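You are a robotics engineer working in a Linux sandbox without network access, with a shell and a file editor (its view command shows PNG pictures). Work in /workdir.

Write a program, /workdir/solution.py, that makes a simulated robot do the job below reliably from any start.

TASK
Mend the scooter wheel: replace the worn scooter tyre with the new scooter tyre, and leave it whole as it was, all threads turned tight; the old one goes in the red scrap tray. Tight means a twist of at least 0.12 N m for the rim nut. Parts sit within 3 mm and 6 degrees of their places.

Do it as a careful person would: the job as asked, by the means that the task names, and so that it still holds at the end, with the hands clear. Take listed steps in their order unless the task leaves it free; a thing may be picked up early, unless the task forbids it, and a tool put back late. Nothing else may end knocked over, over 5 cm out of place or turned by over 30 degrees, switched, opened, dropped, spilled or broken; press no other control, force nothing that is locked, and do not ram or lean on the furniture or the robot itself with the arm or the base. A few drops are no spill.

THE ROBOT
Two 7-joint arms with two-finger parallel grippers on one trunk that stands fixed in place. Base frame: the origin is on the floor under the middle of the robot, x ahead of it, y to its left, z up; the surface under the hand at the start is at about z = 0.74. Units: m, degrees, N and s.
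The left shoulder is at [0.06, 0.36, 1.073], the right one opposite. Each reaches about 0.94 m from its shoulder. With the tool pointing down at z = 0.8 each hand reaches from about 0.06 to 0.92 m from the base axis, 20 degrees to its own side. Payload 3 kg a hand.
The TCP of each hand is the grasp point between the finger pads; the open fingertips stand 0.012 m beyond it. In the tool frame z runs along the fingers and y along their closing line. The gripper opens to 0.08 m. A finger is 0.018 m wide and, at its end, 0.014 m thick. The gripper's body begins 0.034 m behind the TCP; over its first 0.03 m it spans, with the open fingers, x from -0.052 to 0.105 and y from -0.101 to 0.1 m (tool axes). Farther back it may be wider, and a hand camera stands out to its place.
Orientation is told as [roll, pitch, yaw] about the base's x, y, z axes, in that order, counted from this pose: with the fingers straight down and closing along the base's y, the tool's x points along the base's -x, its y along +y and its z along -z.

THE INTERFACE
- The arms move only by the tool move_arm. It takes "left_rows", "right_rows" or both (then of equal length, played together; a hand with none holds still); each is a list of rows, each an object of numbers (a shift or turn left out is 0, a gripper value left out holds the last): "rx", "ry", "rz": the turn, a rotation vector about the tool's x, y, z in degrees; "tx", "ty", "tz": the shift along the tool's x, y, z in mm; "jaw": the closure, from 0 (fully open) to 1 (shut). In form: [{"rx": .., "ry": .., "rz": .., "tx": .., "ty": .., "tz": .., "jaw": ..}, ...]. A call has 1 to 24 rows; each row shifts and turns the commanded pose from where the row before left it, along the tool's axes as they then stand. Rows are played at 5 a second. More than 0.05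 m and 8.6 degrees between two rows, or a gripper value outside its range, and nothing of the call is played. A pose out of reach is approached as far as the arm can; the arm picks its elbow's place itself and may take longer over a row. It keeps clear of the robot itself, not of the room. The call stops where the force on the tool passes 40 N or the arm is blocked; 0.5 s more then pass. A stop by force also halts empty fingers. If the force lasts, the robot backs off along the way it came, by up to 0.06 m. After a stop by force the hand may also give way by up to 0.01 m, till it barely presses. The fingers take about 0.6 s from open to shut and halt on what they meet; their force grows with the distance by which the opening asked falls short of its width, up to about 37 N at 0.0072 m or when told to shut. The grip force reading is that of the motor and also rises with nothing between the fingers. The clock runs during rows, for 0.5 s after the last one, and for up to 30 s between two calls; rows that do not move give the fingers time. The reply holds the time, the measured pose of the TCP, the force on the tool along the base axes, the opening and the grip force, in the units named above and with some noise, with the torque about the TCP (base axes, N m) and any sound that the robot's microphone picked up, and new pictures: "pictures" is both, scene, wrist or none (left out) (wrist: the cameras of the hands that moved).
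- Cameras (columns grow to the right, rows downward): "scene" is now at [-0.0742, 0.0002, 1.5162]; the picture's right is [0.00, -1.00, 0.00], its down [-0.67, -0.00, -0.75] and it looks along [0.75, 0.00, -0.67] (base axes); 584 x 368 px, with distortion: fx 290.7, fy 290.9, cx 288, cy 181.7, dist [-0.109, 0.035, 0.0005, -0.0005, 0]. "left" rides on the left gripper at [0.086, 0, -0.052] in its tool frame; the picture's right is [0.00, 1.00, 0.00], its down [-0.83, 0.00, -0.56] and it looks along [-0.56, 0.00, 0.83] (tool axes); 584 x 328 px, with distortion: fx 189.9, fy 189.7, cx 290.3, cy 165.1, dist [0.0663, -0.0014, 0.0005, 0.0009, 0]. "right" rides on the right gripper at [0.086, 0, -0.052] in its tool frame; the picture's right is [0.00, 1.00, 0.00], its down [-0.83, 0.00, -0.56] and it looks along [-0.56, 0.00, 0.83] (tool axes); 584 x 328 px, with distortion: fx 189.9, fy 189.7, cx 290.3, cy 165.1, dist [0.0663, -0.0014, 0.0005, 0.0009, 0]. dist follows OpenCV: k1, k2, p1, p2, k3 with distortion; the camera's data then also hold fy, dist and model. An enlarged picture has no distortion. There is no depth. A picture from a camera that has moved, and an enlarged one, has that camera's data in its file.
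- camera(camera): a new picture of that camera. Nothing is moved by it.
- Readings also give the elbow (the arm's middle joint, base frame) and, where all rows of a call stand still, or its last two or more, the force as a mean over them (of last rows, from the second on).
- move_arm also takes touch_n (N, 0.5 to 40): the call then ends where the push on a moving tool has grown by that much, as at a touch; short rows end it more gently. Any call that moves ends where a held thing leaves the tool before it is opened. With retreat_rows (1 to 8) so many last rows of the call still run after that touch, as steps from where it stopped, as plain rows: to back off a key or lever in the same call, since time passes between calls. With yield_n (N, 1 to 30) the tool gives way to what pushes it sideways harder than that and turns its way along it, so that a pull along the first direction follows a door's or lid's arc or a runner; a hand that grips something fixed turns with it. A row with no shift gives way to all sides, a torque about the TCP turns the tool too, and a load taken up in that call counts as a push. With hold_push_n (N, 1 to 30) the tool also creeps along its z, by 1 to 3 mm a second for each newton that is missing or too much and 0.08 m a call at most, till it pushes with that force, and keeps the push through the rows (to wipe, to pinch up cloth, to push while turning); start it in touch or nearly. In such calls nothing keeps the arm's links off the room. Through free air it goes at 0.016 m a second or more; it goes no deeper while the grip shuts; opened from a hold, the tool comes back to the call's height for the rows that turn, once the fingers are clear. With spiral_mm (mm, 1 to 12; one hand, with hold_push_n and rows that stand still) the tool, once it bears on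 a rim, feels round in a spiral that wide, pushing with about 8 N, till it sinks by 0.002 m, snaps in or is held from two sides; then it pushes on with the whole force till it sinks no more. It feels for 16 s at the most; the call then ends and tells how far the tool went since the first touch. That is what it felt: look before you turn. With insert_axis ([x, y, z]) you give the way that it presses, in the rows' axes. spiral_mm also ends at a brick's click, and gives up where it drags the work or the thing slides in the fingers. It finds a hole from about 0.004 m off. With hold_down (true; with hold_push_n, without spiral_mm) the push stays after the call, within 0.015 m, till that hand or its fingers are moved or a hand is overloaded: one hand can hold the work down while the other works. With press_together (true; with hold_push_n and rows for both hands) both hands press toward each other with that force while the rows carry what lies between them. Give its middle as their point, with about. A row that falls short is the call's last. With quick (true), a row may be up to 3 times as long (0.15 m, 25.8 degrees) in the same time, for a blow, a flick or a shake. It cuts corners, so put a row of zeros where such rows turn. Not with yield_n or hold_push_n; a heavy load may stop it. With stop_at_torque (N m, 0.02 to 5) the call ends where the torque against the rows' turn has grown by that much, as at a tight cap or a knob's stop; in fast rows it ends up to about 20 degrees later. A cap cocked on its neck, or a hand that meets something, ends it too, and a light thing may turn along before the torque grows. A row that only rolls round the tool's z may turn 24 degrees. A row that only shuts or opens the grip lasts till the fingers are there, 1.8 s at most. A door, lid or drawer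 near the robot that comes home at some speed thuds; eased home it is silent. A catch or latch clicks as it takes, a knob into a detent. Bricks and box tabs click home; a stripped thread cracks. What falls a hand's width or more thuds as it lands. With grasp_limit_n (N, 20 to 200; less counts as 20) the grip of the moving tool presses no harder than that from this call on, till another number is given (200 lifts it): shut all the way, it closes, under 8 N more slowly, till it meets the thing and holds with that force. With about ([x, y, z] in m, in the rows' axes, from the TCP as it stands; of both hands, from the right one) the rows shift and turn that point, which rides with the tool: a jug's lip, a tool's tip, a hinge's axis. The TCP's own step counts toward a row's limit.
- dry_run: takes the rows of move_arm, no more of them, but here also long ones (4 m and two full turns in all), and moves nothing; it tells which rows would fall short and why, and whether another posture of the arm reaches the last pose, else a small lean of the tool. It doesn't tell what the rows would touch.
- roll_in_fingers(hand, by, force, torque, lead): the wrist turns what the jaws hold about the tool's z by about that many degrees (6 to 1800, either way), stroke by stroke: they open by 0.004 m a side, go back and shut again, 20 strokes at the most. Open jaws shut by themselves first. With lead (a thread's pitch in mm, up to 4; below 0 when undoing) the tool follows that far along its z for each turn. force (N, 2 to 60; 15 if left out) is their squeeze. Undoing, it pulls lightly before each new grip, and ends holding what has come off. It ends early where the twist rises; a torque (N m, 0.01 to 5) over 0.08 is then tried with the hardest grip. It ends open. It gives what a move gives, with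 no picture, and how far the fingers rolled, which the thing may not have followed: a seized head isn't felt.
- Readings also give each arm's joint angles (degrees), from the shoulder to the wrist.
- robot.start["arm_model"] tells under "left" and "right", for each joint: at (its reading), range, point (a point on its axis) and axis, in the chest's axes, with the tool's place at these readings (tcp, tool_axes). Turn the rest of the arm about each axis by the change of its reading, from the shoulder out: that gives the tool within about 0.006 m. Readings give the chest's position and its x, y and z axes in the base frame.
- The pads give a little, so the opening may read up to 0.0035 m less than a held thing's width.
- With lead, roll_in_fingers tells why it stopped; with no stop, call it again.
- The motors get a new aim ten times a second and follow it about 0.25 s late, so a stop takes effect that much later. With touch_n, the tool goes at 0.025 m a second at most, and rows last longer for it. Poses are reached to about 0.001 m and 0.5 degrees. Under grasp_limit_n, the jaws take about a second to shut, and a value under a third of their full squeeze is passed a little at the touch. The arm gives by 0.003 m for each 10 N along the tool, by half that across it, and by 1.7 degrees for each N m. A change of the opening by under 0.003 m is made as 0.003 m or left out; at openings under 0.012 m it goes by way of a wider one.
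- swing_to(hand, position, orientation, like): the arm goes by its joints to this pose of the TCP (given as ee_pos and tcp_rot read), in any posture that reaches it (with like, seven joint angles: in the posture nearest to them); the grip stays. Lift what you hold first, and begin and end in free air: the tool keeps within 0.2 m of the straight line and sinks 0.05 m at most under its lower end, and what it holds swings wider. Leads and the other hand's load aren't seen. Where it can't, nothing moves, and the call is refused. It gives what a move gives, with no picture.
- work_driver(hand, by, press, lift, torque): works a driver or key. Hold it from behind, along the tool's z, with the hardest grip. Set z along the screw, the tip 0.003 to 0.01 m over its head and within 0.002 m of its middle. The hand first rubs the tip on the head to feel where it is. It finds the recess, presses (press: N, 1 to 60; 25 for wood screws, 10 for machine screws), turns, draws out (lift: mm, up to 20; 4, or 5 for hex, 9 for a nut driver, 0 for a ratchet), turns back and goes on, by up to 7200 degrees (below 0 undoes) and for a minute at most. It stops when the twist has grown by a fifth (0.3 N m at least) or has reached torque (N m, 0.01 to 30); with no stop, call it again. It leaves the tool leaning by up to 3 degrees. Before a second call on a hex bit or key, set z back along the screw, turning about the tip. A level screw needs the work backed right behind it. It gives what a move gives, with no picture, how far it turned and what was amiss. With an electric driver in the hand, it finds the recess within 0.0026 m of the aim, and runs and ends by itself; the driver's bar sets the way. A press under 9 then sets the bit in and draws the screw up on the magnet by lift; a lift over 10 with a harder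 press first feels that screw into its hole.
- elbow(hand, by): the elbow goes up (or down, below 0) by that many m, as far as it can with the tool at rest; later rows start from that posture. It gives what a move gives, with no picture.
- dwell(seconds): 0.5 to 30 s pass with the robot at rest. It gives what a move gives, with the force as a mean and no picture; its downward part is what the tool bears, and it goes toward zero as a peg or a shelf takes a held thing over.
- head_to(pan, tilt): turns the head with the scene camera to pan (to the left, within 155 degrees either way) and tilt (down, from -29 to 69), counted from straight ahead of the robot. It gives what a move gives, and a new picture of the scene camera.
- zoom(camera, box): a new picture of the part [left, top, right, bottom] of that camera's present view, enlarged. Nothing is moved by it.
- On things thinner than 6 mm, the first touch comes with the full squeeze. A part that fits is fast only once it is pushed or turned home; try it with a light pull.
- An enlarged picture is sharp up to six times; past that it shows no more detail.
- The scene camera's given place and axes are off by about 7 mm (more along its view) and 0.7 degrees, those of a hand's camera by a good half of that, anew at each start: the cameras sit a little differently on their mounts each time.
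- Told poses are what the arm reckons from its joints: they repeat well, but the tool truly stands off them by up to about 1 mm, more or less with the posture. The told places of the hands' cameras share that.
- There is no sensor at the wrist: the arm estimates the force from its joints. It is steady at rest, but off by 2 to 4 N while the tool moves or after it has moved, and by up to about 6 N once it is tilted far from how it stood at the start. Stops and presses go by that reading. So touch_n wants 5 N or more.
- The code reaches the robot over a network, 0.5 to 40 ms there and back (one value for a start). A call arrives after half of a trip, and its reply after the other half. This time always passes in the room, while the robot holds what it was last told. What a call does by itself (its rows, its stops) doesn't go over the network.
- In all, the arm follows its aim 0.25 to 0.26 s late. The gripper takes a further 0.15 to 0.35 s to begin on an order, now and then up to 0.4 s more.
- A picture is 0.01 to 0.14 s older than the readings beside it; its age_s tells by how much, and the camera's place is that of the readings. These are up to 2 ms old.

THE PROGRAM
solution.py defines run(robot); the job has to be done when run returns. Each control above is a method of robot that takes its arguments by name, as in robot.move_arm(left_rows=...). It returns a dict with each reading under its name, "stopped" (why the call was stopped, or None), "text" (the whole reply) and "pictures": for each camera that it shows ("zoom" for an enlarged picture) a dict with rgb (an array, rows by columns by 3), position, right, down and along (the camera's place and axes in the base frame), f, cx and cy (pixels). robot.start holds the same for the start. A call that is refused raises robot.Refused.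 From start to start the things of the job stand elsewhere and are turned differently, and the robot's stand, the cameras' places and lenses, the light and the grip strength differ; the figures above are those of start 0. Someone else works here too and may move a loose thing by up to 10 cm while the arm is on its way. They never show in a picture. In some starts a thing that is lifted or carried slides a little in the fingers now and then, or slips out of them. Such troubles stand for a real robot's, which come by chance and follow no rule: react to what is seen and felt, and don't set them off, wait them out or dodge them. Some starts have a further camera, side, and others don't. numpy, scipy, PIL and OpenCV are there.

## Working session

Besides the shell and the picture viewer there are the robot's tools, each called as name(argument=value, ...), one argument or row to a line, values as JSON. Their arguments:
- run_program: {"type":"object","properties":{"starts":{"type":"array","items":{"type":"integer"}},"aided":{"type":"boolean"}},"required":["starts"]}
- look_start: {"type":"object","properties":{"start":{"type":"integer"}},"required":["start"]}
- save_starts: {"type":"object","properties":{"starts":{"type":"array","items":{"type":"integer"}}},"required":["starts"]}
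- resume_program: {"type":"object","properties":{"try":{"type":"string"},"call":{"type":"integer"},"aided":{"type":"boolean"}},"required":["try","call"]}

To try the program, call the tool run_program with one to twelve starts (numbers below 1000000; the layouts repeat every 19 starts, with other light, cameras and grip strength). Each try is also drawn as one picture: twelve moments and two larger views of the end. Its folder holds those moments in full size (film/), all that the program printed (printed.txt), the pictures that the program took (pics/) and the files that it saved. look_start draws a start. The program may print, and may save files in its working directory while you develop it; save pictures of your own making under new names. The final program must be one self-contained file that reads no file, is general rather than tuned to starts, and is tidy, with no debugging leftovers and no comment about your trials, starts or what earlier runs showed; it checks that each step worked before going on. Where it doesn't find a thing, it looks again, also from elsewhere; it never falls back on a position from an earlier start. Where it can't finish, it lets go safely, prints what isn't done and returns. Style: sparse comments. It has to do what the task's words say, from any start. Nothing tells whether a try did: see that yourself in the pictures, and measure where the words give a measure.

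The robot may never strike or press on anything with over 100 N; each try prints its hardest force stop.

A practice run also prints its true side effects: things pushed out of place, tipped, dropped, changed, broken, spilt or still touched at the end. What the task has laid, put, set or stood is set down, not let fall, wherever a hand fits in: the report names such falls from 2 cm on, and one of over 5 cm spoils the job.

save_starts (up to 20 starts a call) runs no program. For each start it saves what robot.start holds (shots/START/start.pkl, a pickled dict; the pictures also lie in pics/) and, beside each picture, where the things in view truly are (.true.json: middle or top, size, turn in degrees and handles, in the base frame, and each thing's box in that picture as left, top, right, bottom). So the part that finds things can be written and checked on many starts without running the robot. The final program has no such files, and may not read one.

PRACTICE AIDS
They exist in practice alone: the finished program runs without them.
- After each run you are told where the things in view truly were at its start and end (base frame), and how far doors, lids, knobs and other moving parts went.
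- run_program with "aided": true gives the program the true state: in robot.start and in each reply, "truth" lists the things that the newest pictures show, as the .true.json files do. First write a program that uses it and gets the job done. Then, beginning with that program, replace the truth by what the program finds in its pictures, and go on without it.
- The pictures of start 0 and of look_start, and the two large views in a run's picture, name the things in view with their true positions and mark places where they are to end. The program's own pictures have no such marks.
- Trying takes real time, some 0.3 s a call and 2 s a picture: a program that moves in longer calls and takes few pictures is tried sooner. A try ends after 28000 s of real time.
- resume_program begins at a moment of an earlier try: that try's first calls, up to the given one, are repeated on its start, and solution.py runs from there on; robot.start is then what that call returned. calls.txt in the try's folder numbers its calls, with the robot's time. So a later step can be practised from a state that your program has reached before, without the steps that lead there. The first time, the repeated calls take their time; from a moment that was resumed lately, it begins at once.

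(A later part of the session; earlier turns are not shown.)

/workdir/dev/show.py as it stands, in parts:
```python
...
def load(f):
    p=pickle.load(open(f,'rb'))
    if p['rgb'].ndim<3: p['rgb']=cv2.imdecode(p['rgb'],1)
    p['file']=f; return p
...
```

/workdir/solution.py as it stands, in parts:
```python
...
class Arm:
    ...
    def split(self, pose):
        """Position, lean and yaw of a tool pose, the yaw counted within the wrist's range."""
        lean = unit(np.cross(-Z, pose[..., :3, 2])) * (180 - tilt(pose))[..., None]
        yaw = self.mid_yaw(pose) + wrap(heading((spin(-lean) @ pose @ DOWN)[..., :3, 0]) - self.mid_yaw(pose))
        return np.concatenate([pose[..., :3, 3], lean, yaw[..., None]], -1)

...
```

View /workdir/runs/035_start702/film.png

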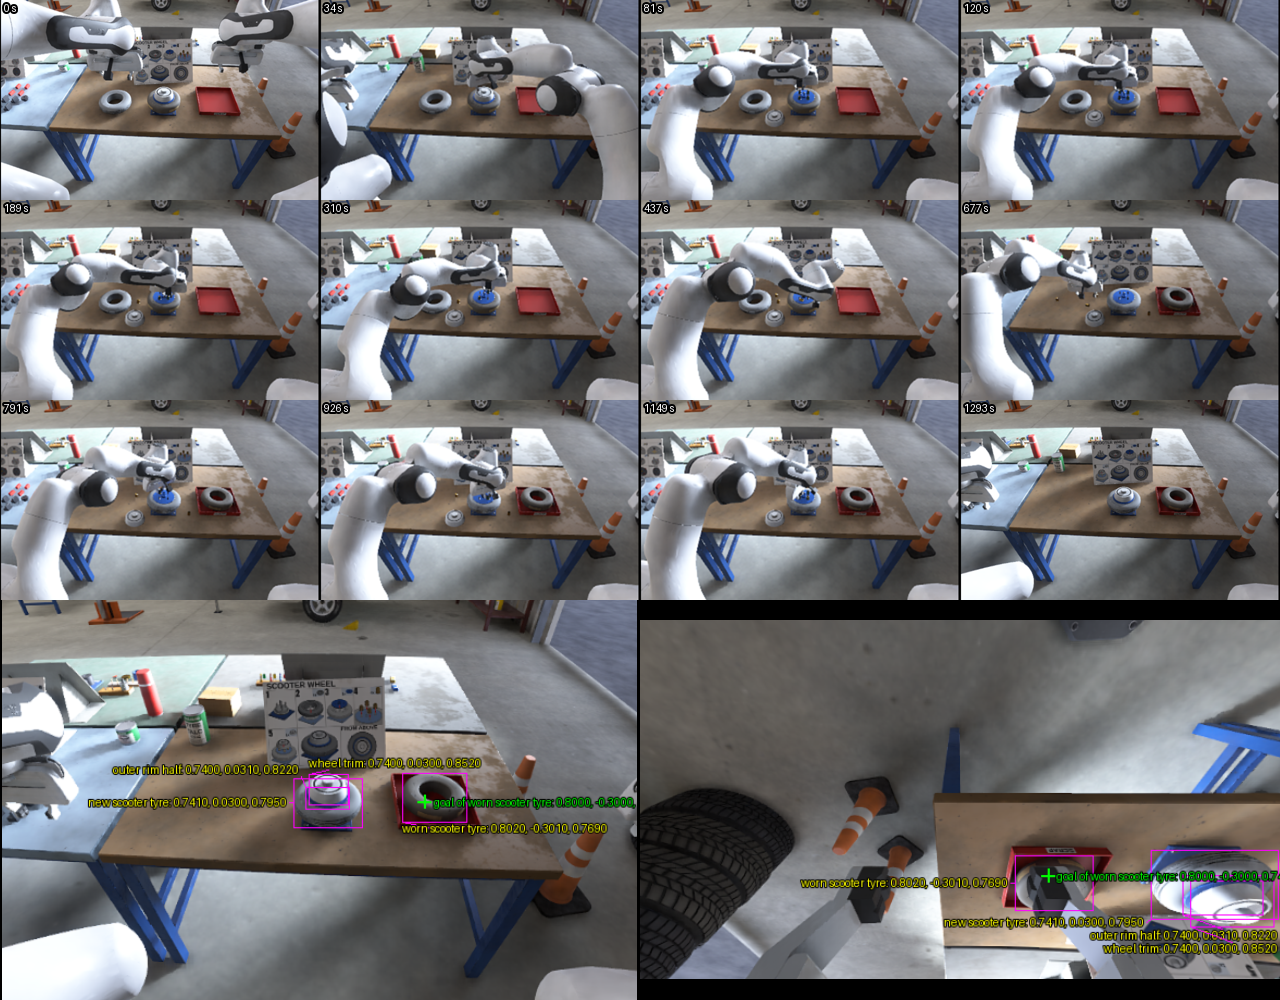

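```bash
cd /workdir; ls runs/035_start702; ls runs/035_start702/pics | tail -20; tail -30 runs/035_start702/calls.txt | cut -c1-200
```

```text
calls.txt
film
film.png
pics
printed.txt
solution.py
731_zoom.json
731_zoom.png
733_zoom.json
733_zoom.png
741_zoom.json
741_zoom.png
743_zoom.json
743_zoom.png
751_zoom.json
751_zoom.png
753_zoom.json
753_zoom.png
760_zoom.json
760_zoom.png
782_zoom.json
782_zoom.png
784_zoom.json
784_zoom.png
785_zoom.json
785_zoom.png
698 1260.3 s move_arm
699 1261.7 s move_arm
700 1262.8 s move_arm
701 1264.1 s move_arm
702 1268.0 s move_arm
703 1268.0 s zoom
704 1269.9 s move_arm
705 1272.8 s move_arm
706 1273.5 s move_arm
707 1274.2 s move_arm
708 1274.9 s move_arm
709 1275.6 s move_arm
710 1276.4 s move_arm
711 1277.1 s move_arm
712 1277.8 s move_arm
713 1278.5 s move_arm
714 1279.2 s move_arm
715 1279.9 s move_arm
716 1280.6 s move_arm
717 1281.3 s move_arm
718 1282.0 s move_arm
719 1282.8 s move_arm
720 1283.5 s move_arm
721 1284.8 s move_arm
722 1285.9 s move_arm
723 1287.6 s move_arm
724 1287.6 s zoom
725 1292.7 s move_arm
726 1292.7 s zoom
727 1293.1 s zoom
```

run_program(
  starts=[531,712,713,714,715,716,717,718,719,720,721,722],
)

```text
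start 531: the program ran to its end; ended at 1198 s after 652 calls; force stops 0; side effects: none; picture: runs/036_start531/film.png
truly, at the start (base frame, m): new scooter tyre middle [0.748, 0.33, 0.765], turned -121.0 degrees; outer rim half middle [0.74, 0.03, 0.822], turned -90.0 degrees; wheel trim middle [0.74, 0.03, 0.852], turned -90.0 degrees; worn scooter tyre middle [0.74, 0.03, 0.795], turned -90.0 degrees; red scrap tray top [0.8, -0.3, 0.744], turned -90.0 degrees
truly, at the end (base frame, m): new scooter tyre middle [0.74, 0.03, 0.795], turned 89.0 degrees; outer rim half middle [0.74, 0.03, 0.822], turned -90.0 degrees; wheel trim middle [0.74, 0.03, 0.852], turned -93.0 degrees; worn scooter tyre middle [0.8, -0.3, 0.769], turned -150.0 degrees; red scrap tray top [0.8, -0.3, 0.744], turned -90.0 degrees
done: find the wheel, the new tyre and the tray
done: take off the wheel trim
done: take off the rim nuts
done: take off the outer rim half
done: put the worn tyre in the scrap tray
done: fit the new tyre
outer rim half: it is not seen where it should be
outer rim half: found at [0.607 0.504 0.754], tilted by 0 degrees
done: fit the outer rim half
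done: fit and tighten the rim nuts
done: press on the wheel trim
done: see that the worn tyre still lies in the tray

start 712: the program ran to its end; ended at 1167 s after 655 calls; force stops 0; side effects: none; picture: runs/036_start712/film.png
truly, at the start (base frame, m): new scooter tyre middle [0.792, 0.461, 0.765], turned -66.0 degrees; outer rim half middle [0.79, 0.13, 0.822], turned -90.0 degrees; wheel trim middle [0.79, 0.13, 0.852], turned -90.0 degrees; worn scooter tyre middle [0.79, 0.13, 0.795], turned -90.0 degrees; red scrap tray top [0.85, -0.2, 0.744], turned -90.0 degrees
truly, at the end (base frame, m): new scooter tyre middle [0.791, 0.13, 0.795], turned -102.0 degrees; outer rim half middle [0.79, 0.13, 0.822], turned -90.0 degrees; wheel trim middle [0.79, 0.13, 0.852], turned -89.0 degrees; worn scooter tyre middle [0.85, -0.201, 0.769], turned -149.0 degrees; red scrap tray top [0.85, -0.2, 0.744], turned -90.0 degrees
done: find the wheel, the new tyre and the tray
done: take off the wheel trim
done: take off the rim nuts
done: take off the outer rim half
done: put the worn tyre in the scrap tray
done: fit the new tyre
done: fit the outer rim half
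done: fit and tighten the rim nuts
done: press on the wheel trim
done: see that the worn tyre still lies in the tray

start 713: the program ran to its end; ended at 1160 s after 634 calls; force stops 0; side effects: none; picture: runs/036_start713/film.png
truly, at the start (base frame, m): new scooter tyre middle [0.774, 0.34, 0.765], turned 158.0 degrees; outer rim half middle [0.74, 0.03, 0.822], turned -90.0 degrees; wheel trim middle [0.74, 0.03, 0.852], turned -90.0 degrees; worn scooter tyre middle [0.74, 0.03, 0.795], turned -90.0 degrees; red scrap tray top [0.8, -0.3, 0.744], turned -90.0 degrees; scrap tray middle [0.8, -0.3, 0.754], turned -90.0 degrees
truly, at the end (base frame, m): new scooter tyre middle [0.741, 0.03, 0.795], turned 38.0 degrees; outer rim half middle [0.74, 0.03, 0.822], turned -90.0 degrees; wheel trim middle [0.74, 0.03, 0.852], turned -90.0 degrees; worn scooter tyre middle [0.797, -0.3, 0.769], turned -147.0 degrees; red scrap tray top [0.8, -0.3, 0.744], turned -90.0 degrees
done: find the wheel, the new tyre and the tray
done: take off the wheel trim
done: take off the rim nuts
done: take off the outer rim half
done: put the worn tyre in the scrap tray
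done: fit the new tyre
done: fit the outer rim half
done: fit and tighten the rim nuts
done: press on the wheel trim
done: see that the worn tyre still lies in the tray

start 714: the program ran to its end; ended at 1272 s after 703 calls; force stops 0; side effects: none; picture: runs/036_start714/film.png
truly, at the start (base frame, m): new scooter tyre middle [0.772, 0.28, 0.765], turned 110.0 degrees; outer rim half middle [0.74, 0.03, 0.822], turned -90.0 degrees; wheel trim middle [0.74, 0.03, 0.852], turned -90.0 degrees; worn scooter tyre middle [0.74, 0.03, 0.795], turned -90.0 degrees; red scrap tray top [0.8, -0.3, 0.744], turned -90.0 degrees
truly, at the end (base frame, m): new scooter tyre middle [0.74, 0.031, 0.795], turned -5.0 degrees; outer rim half middle [0.739, 0.03, 0.822], turned -90.0 degrees; wheel trim middle [0.74, 0.03, 0.852], turned -94.0 degrees; worn scooter tyre middle [0.8, -0.297, 0.769], turned -150.0 degrees; red scrap tray top [0.8, -0.3, 0.744], turned -90.0 degrees
done: find the wheel, the new tyre and the tray
done: take off the wheel trim
done: take off the rim nuts
done: take off the outer rim half
done: put the worn tyre in the scrap tray
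done: fit the new tyre
done: fit the outer rim half
rim nut 3: it slipped out of the fingers
rim nut 3: found at [0.817 0.441 0.749], tilted by 96 degrees
rim nut 3: found at [0.75  0.259 0.748], tilted by 97 degrees
rim nut 3: found at [0.741 0.244 0.751], tilted by 0 degrees
done: fit and tighten the rim nuts
done: press on the wheel trim
done: see that the worn tyre still lies in the tray

start 715: the program ran to its end; ended at 1187 s after 643 calls; force stops 0; side effects: none; picture: runs/036_start715/film.png
truly, at the start (base frame, m): new scooter tyre middle [0.785, 0.32, 0.765], turned -98.0 degrees; outer rim half middle [0.74, 0.03, 0.822], turned -90.0 degrees; wheel trim middle [0.74, 0.03, 0.852], turned -90.0 degrees; worn scooter tyre middle [0.74, 0.03, 0.795], turned -90.0 degrees; red scrap tray top [0.8, -0.3, 0.744], turned -90.0 degrees; scrap tray middle [0.8, -0.3, 0.754], turned -90.0 degrees
truly, at the end (base frame, m): new scooter tyre middle [0.741, 0.03, 0.795], turned 156.0 degrees; outer rim half middle [0.74, 0.03, 0.822], turned -90.0 degrees; wheel trim middle [0.74, 0.03, 0.852], turned -90.0 degrees; worn scooter tyre middle [0.801, -0.299, 0.769], turned -150.0 degrees; red scrap tray top [0.8, -0.3, 0.744], turned -90.0 degrees
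done: find the wheel, the new tyre and the tray
done: take off the wheel trim
done: take off the rim nuts
done: take off the outer rim half
done: put the worn tyre in the scrap tray
done: fit the new tyre
done: fit the outer rim half
done: fit and tighten the rim nuts
done: press on the wheel trim
done: see that the worn tyre still lies in the tray

start 716: the program ran to its end; ended at 1196 s after 650 calls; force stops 0; side effects: none; picture: runs/036_start716/film.png
truly, at the start (base frame, m): new scooter tyre middle [0.809, 0.322, 0.765], turned -141.0 degrees; outer rim half middle [0.74, -0.07, 0.822], turned -90.0 degrees; wheel trim middle [0.74, -0.07, 0.852], turned -90.0 degrees; worn scooter tyre middle [0.74, -0.07, 0.795], turned -90.0 degrees; red scrap tray top [0.8, -0.4, 0.744], turned -90.0 degrees; scrap tray middle [0.8, -0.4, 0.754], turned -90.0 degrees
truly, at the end (base frame, m): new scooter tyre middle [0.74, -0.07, 0.795], turned 121.0 degrees; outer rim half middle [0.74, -0.07, 0.822], turned -90.0 degrees; wheel trim middle [0.74, -0.07, 0.852], turned -90.0 degrees; worn scooter tyre middle [0.804, -0.399, 0.769], turned -90.0 degrees; red scrap tray top [0.8, -0.4, 0.744], turned -90.0 degrees
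done: find the wheel, the new tyre and the tray
done: take off the wheel trim
done: take off the rim nuts
done: take off the outer rim half
done: put the worn tyre in the scrap tray
done: fit the new tyre
done: fit the outer rim half
done: fit and tighten the rim nuts
done: press on the wheel trim
done: see that the worn tyre still lies in the tray

start 717: the program ran to its end; ended at 1177 s after 645 calls; force stops 0; side effects: none; picture: runs/036_start717/film.png
truly, at the start (base frame, m): new scooter tyre middle [0.722, 0.296, 0.765], turned -12.0 degrees; outer rim half middle [0.74, 0.03, 0.822], turned -90.0 degrees; wheel trim middle [0.74, 0.03, 0.852], turned -90.0 degrees; worn scooter tyre middle [0.74, 0.03, 0.795], turned -90.0 degrees; red scrap tray top [0.8, -0.3, 0.744], turned -90.0 degrees; scrap tray middle [0.8, -0.3, 0.754], turned -90.0 degrees
truly, at the end (base frame, m): new scooter tyre middle [0.741, 0.03, 0.795], turned 180.0 degrees; outer rim half middle [0.74, 0.03, 0.822], turned -90.0 degrees; wheel trim middle [0.74, 0.03, 0.852], turned -90.0 degrees; worn scooter tyre middle [0.801, -0.298, 0.769], turned -150.0 degrees; red scrap tray top [0.8, -0.3, 0.744], turned -90.0 degrees
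done: find the wheel, the new tyre and the tray
done: take off the wheel trim
done: take off the rim nuts
done: take off the outer rim half
done: put the worn tyre in the scrap tray
done: fit the new tyre
done: fit the outer rim half
done: fit and tighten the rim nuts
done: press on the wheel trim
done: see that the worn tyre still lies in the tray

start 718: the program ran to its end; ended at 1196 s after 646 calls; force stops 0; side effects: none; picture: runs/036_start718/film.png
truly, at the start (base frame, m): new scooter tyre middle [0.746, 0.341, 0.765], turned 147.0 degrees; outer rim half middle [0.74, 0.03, 0.822], turned -90.0 degrees; wheel trim middle [0.74, 0.03, 0.852], turned -90.0 degrees; worn scooter tyre middle [0.74, 0.03, 0.795], turned -90.0 degrees; red scrap tray top [0.8, -0.3, 0.744], turned -90.0 degrees
truly, at the end (base frame, m): new scooter tyre middle [0.74, 0.03, 0.795], turned -12.0 degrees; outer rim half middle [0.74, 0.031, 0.822], turned -90.0 degrees; wheel trim middle [0.74, 0.03, 0.852], turned -90.0 degrees; worn scooter tyre middle [0.8, -0.299, 0.769], turned -152.0 degrees; red scrap tray top [0.8, -0.3, 0.744], turned -90.0 degrees
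done: find the wheel, the new tyre and the tray
done: take off the wheel trim
done: take off the rim nuts
done: take off the outer rim half
done: put the worn tyre in the scrap tray
done: fit the new tyre
outer rim half: it slipped out of the fingers
outer rim half: found at [0.63  0.189 0.754], tilted by 0 degrees
done: fit the outer rim half
done: fit and tighten the rim nuts
done: press on the wheel trim
done: see that the worn tyre still lies in the tray

start 719: the program ran to its end; ended at 1201 s after 681 calls; force stops 0; side effects: none; picture: runs/036_start719/film.png
truly, at the start (base frame, m): new scooter tyre middle [0.728, 0.315, 0.765], turned 53.0 degrees; outer rim half middle [0.74, -0.07, 0.822], turned -90.0 degrees; wheel trim middle [0.74, -0.07, 0.852], turned -90.0 degrees; worn scooter tyre middle [0.74, -0.07, 0.795], turned -90.0 degrees; red scrap tray top [0.8, -0.4, 0.744], turned -90.0 degrees
truly, at the end (base frame, m): new scooter tyre middle [0.74, -0.071, 0.795], turned -115.0 degrees; outer rim half middle [0.739, -0.071, 0.822], turned -90.0 degrees; wheel trim middle [0.74, -0.07, 0.852], turned -89.0 degrees; worn scooter tyre middle [0.799, -0.4, 0.769], turned -90.0 degrees; red scrap tray top [0.8, -0.4, 0.744], turned -90.0 degrees
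done: find the wheel, the new tyre and the tray
done: take off the wheel trim
done: take off the rim nuts
done: take off the outer rim half
done: put the worn tyre in the scrap tray
done: fit the new tyre
done: fit the outer rim half
done: fit and tighten the rim nuts
done: press on the wheel trim
done: see that the worn tyre still lies in the tray

start 720: the program ran to its end; ended at 1160 s after 634 calls; force stops 0; side effects: none; picture: runs/036_start720/film.png
truly, at the start (base frame, m): new scooter tyre middle [0.752, 0.293, 0.765], turned 20.0 degrees; outer rim half middle [0.74, -0.02, 0.822], turned -90.0 degrees; wheel trim middle [0.74, -0.02, 0.852], turned -90.0 degrees; worn scooter tyre middle [0.74, -0.02, 0.795], turned -90.0 degrees; red scrap tray top [0.8, -0.35, 0.744], turned -90.0 degrees; scrap tray middle [0.8, -0.35, 0.754], turned -90.0 degrees
truly, at the end (base frame, m): new scooter tyre middle [0.74, -0.019, 0.795], turned -117.0 degrees; outer rim half middle [0.74, -0.02, 0.822], turned -90.0 degrees; wheel trim middle [0.74, -0.02, 0.852], turned -90.0 degrees; worn scooter tyre middle [0.796, -0.35, 0.769], turned -153.0 degrees; red scrap tray top [0.8, -0.35, 0.744], turned -90.0 degrees
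done: find the wheel, the new tyre and the tray
done: take off the wheel trim
done: take off the rim nuts
done: take off the outer rim half
done: put the worn tyre in the scrap tray
done: fit the new tyre
done: fit the outer rim half
done: fit and tighten the rim nuts
done: press on the wheel trim
done: see that the worn tyre still lies in the tray

start 721: the program ran to its end; ended at 1191 s after 650 calls; force stops 0; side effects: none; picture: runs/036_start721/film.png
truly, at the start (base frame, m): new scooter tyre middle [0.748, 0.33, 0.765], turned -121.0 degrees; outer rim half middle [0.74, 0.03, 0.822], turned -90.0 degrees; wheel trim middle [0.74, 0.03, 0.852], turned -90.0 degrees; worn scooter tyre middle [0.74, 0.03, 0.795], turned -90.0 degrees; red scrap tray top [0.8, -0.3, 0.744], turned -90.0 degrees; scrap tray middle [0.8, -0.3, 0.754], turned -90.0 degrees
truly, at the end (base frame, m): new scooter tyre middle [0.74, 0.03, 0.795], turned 92.0 degrees; outer rim half middle [0.74, 0.031, 0.822], turned -90.0 degrees; wheel trim middle [0.74, 0.03, 0.852], turned -90.0 degrees; worn scooter tyre middle [0.797, -0.3, 0.769], turned -149.0 degrees; red scrap tray top [0.8, -0.3, 0.744], turned -90.0 degrees
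done: find the wheel, the new tyre and the tray
done: take off the wheel trim
done: take off the rim nuts
done: take off the outer rim half
done: put the worn tyre in the scrap tray
done: fit the new tyre
done: fit the outer rim half
done: fit and tighten the rim nuts
done: press on the wheel trim
done: see that the worn tyre still lies in the tray

start 722: the program ran to its end; ended at 1187 s after 662 calls; force stops 0; side effects: none; picture: runs/036_start722/film.png
truly, at the start (base frame, m): new scooter tyre middle [0.746, 0.354, 0.765], turned 102.0 degrees; outer rim half middle [0.74, 0.03, 0.822], turned -90.0 degrees; wheel trim middle [0.74, 0.03, 0.852], turned -90.0 degrees; worn scooter tyre middle [0.74, 0.03, 0.795], turned -90.0 degrees; red scrap tray top [0.8, -0.3, 0.744], turned -90.0 degrees
truly, at the end (base frame, m): new scooter tyre middle [0.74, 0.029, 0.795], turned -60.0 degrees; outer rim half middle [0.74, 0.03, 0.822], turned -90.0 degrees; wheel trim middle [0.74, 0.03, 0.852], turned -89.0 degrees; worn scooter tyre middle [0.799, -0.301, 0.769], turned -150.0 degrees; red scrap tray top [0.8, -0.3, 0.744], turned -90.0 degrees
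done: find the wheel, the new tyre and the tray
done: take off the wheel trim
done: take off the rim nuts
done: take off the outer rim half
done: put the worn tyre in the scrap tray
done: fit the new tyre
done: fit the outer rim half
done: fit and tighten the rim nuts
done: press on the wheel trim
done: see that the worn tyre still lies in the tray
```

```bash
cd /workdir && cat > dev/final_montage.py <<'EOF'
import glob, json, os, numpy as np
from PIL import Image, ImageDraw
runs = sorted(glob.glob('runs/035_*') + glob.glob('runs/036_*'))
r = runs[0]
for f in sorted(glob.glob(r + '/pics/*.json'), key=lambda p: int(os.path.basename(p).split('_')[0]))[-10:]:
    d = json.load(open(f)); print(f, d.get('position'))
print(os.listdir(r + '/film'))
W, H = 260, 200
a = Image.new('RGB', (6 * W, 4 * H)); b = Image.new('RGB', (4 * 400, 6 * 170))
for i, r in enumerate(runs):
    fs = sorted(glob.glob(r + '/pics/*_zoom.json'), key=lambda p: int(os.path.basename(p).split('_')[0]))
    hand = [f for f in fs if json.load(open(f))['position'][2] < 1.3]
    im = Image.open(hand[-4].replace('.json', '.png')).convert('RGB'); im.thumbnail((W, H))
    ImageDraw.Draw(im).text((3, 3), r[-3:], fill='red'); a.paste(im, (i % 6 * W, i // 6 * H))
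    im = Image.open(r + '/film.png').convert('RGB').crop((960, 440, 1280, 576)).resize((400, 170))
    ImageDraw.Draw(im).text((3, 3), r[-3:], fill='red'); b.paste(im, (i % 4 * 400, i // 4 * 170))
a.save('dev/final_nuts.png'); b.save('dev/final_ends.png')
EOF
python3 dev/final_montage.py; grep -c slipped runs/035_*/printed.txt runs/036_*/printed.txt | grep -v ':0'; grep -l "not seen" runs/035_*/printed.txt runs/036_*/printed.txt; grep -l "not done" runs/035_*/printed.txt runs/036_*/printed.txt; cmp solution.py runs/036_start722/solution.py && echo same; grep -nE "open\(|truth|pickle|imwrite|\.save\(" solution.py
```

```text
runs/035_start700/pics/660_zoom.json [0.8035, -0.1006, 0.9473]
runs/035_start700/pics/662_zoom.json [0.8388, -0.0466, 0.9468]
runs/035_start700/pics/670_zoom.json [0.8464, -0.0638, 0.946]
runs/035_start700/pics/672_zoom.json [0.8038, -0.0426, 0.9484]
runs/035_start700/pics/680_zoom.json [0.8021, -0.0615, 0.9467]
runs/035_start700/pics/682_zoom.json [0.6746, -0.296, 0.8781]
runs/035_start700/pics/689_zoom.json [0.7839, -0.1462, 0.9533]
runs/035_start700/pics/709_zoom.json [0.7831, -0.1467, 0.9679]
runs/035_start700/pics/711_zoom.json [-0.0748, 0.002, 1.5151]
runs/035_start700/pics/712_zoom.json [-0.0748, 0.002, 1.5151]
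['06_426s.png', '07_593s.png', '09_858s.png', '00_0s.png', '03_123s.png', '02_86s.png', '08_732s.png', '04_188s.png', '01_37s.png', '05_267s.png', '10_1060s.png', '11_1191s.png']
runs/035_start701/printed.txt:1
runs/035_start702/printed.txt:2
runs/035_start704/printed.txt:2
runs/035_start708/printed.txt:1
runs/035_start709/printed.txt:1
runs/036_start714/printed.txt:1
runs/036_start718/printed.txt:1
runs/035_start704/printed.txt
runs/035_start710/printed.txt
runs/036_start531/printed.txt
same
```

View /workdir/dev/final_nuts.png

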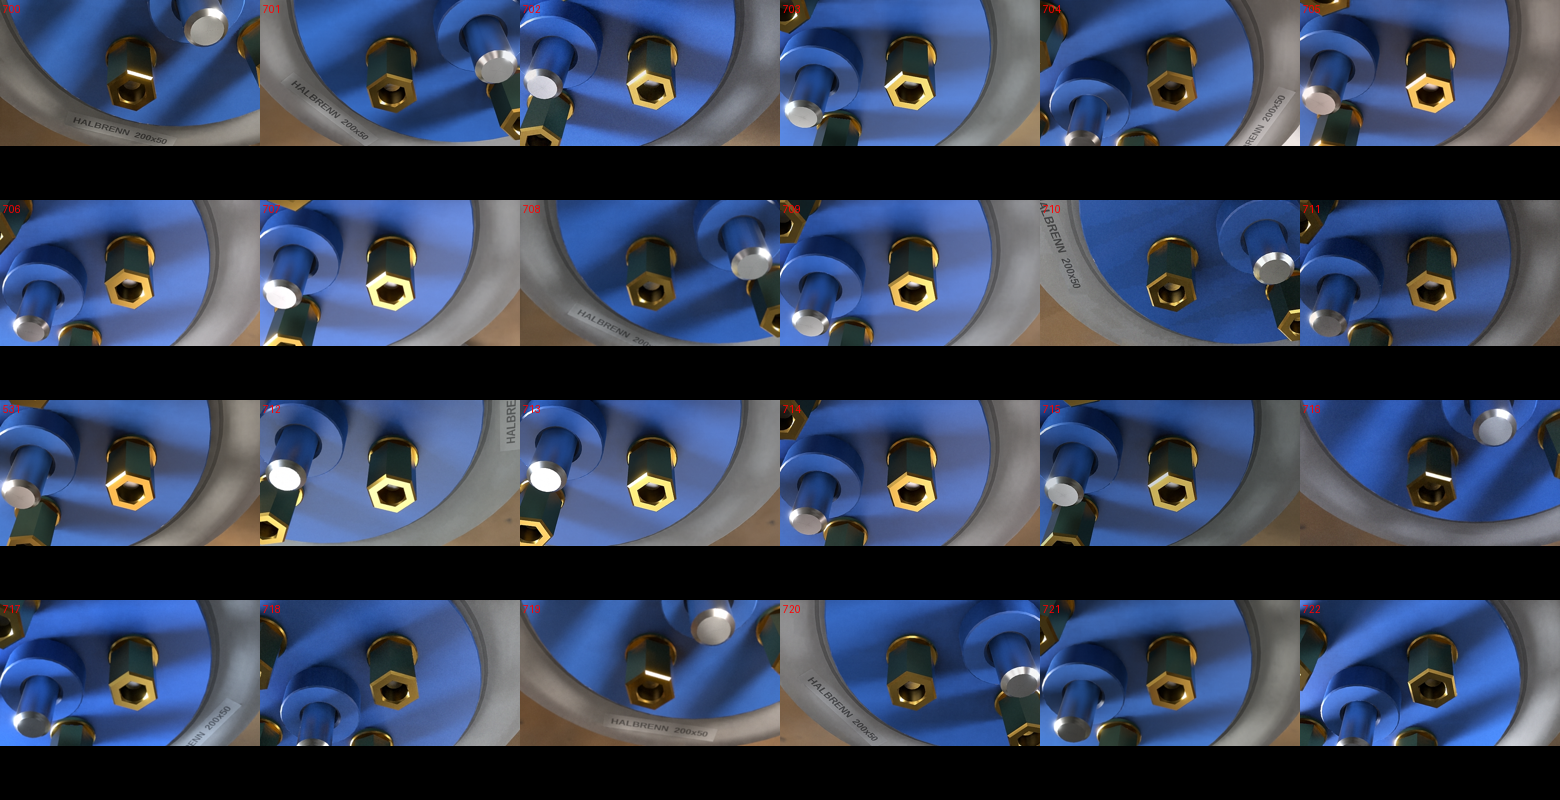

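View /workdir/dev/final_ends.png

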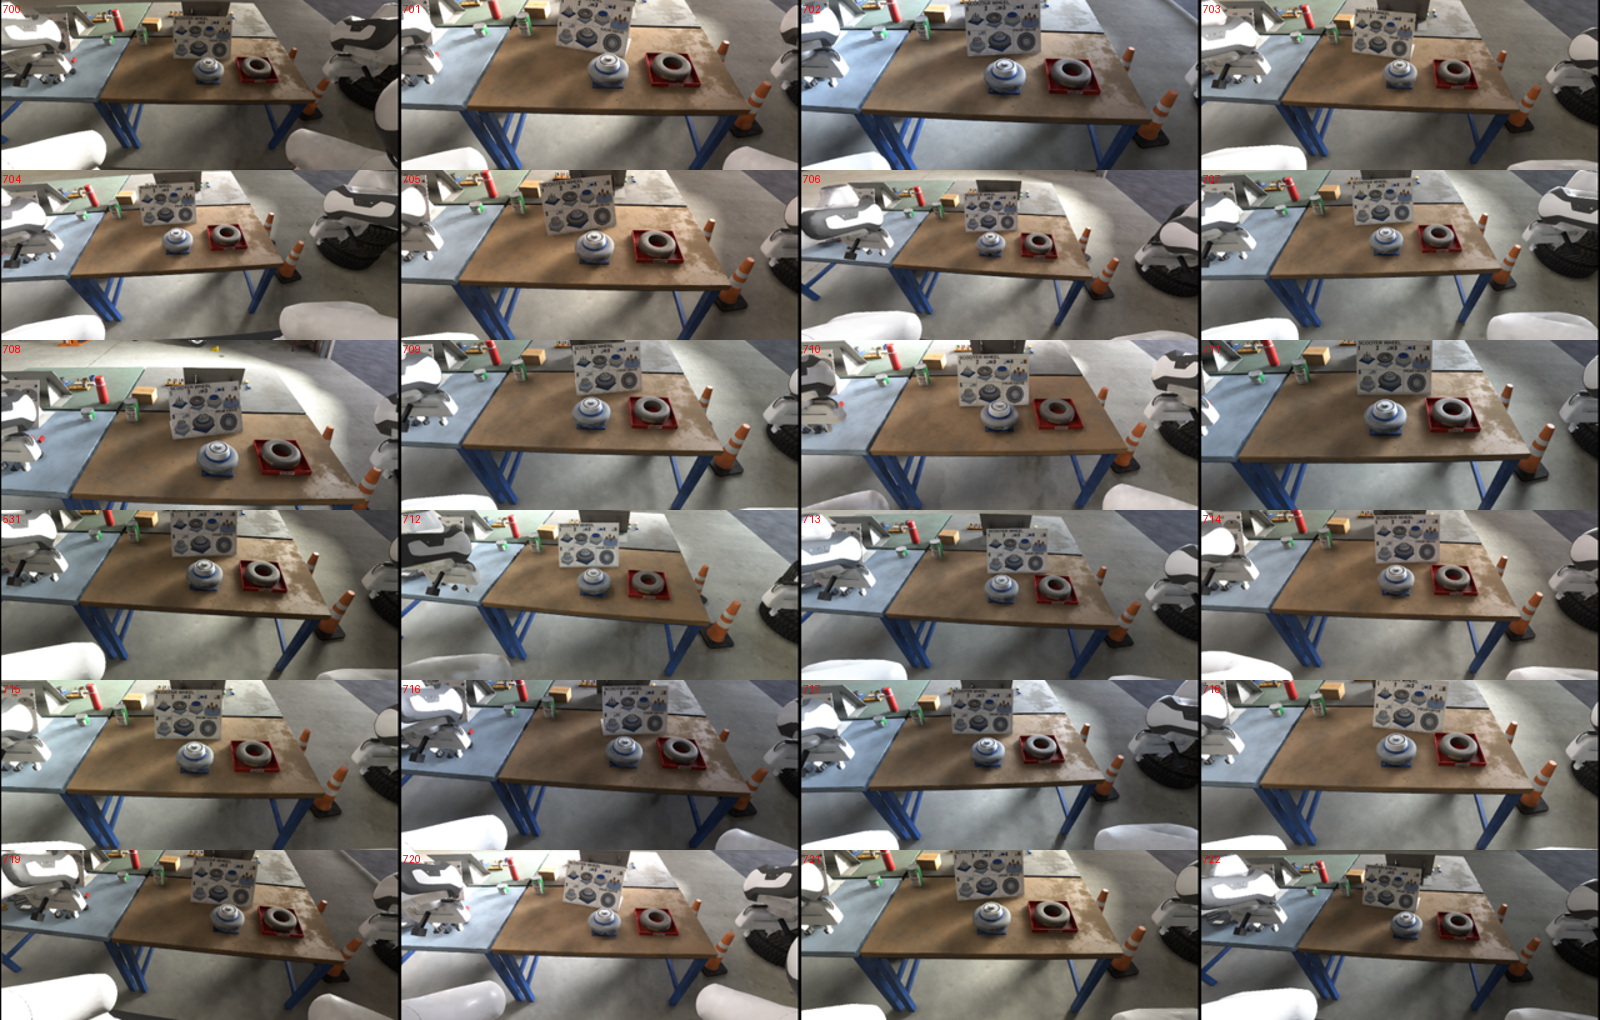

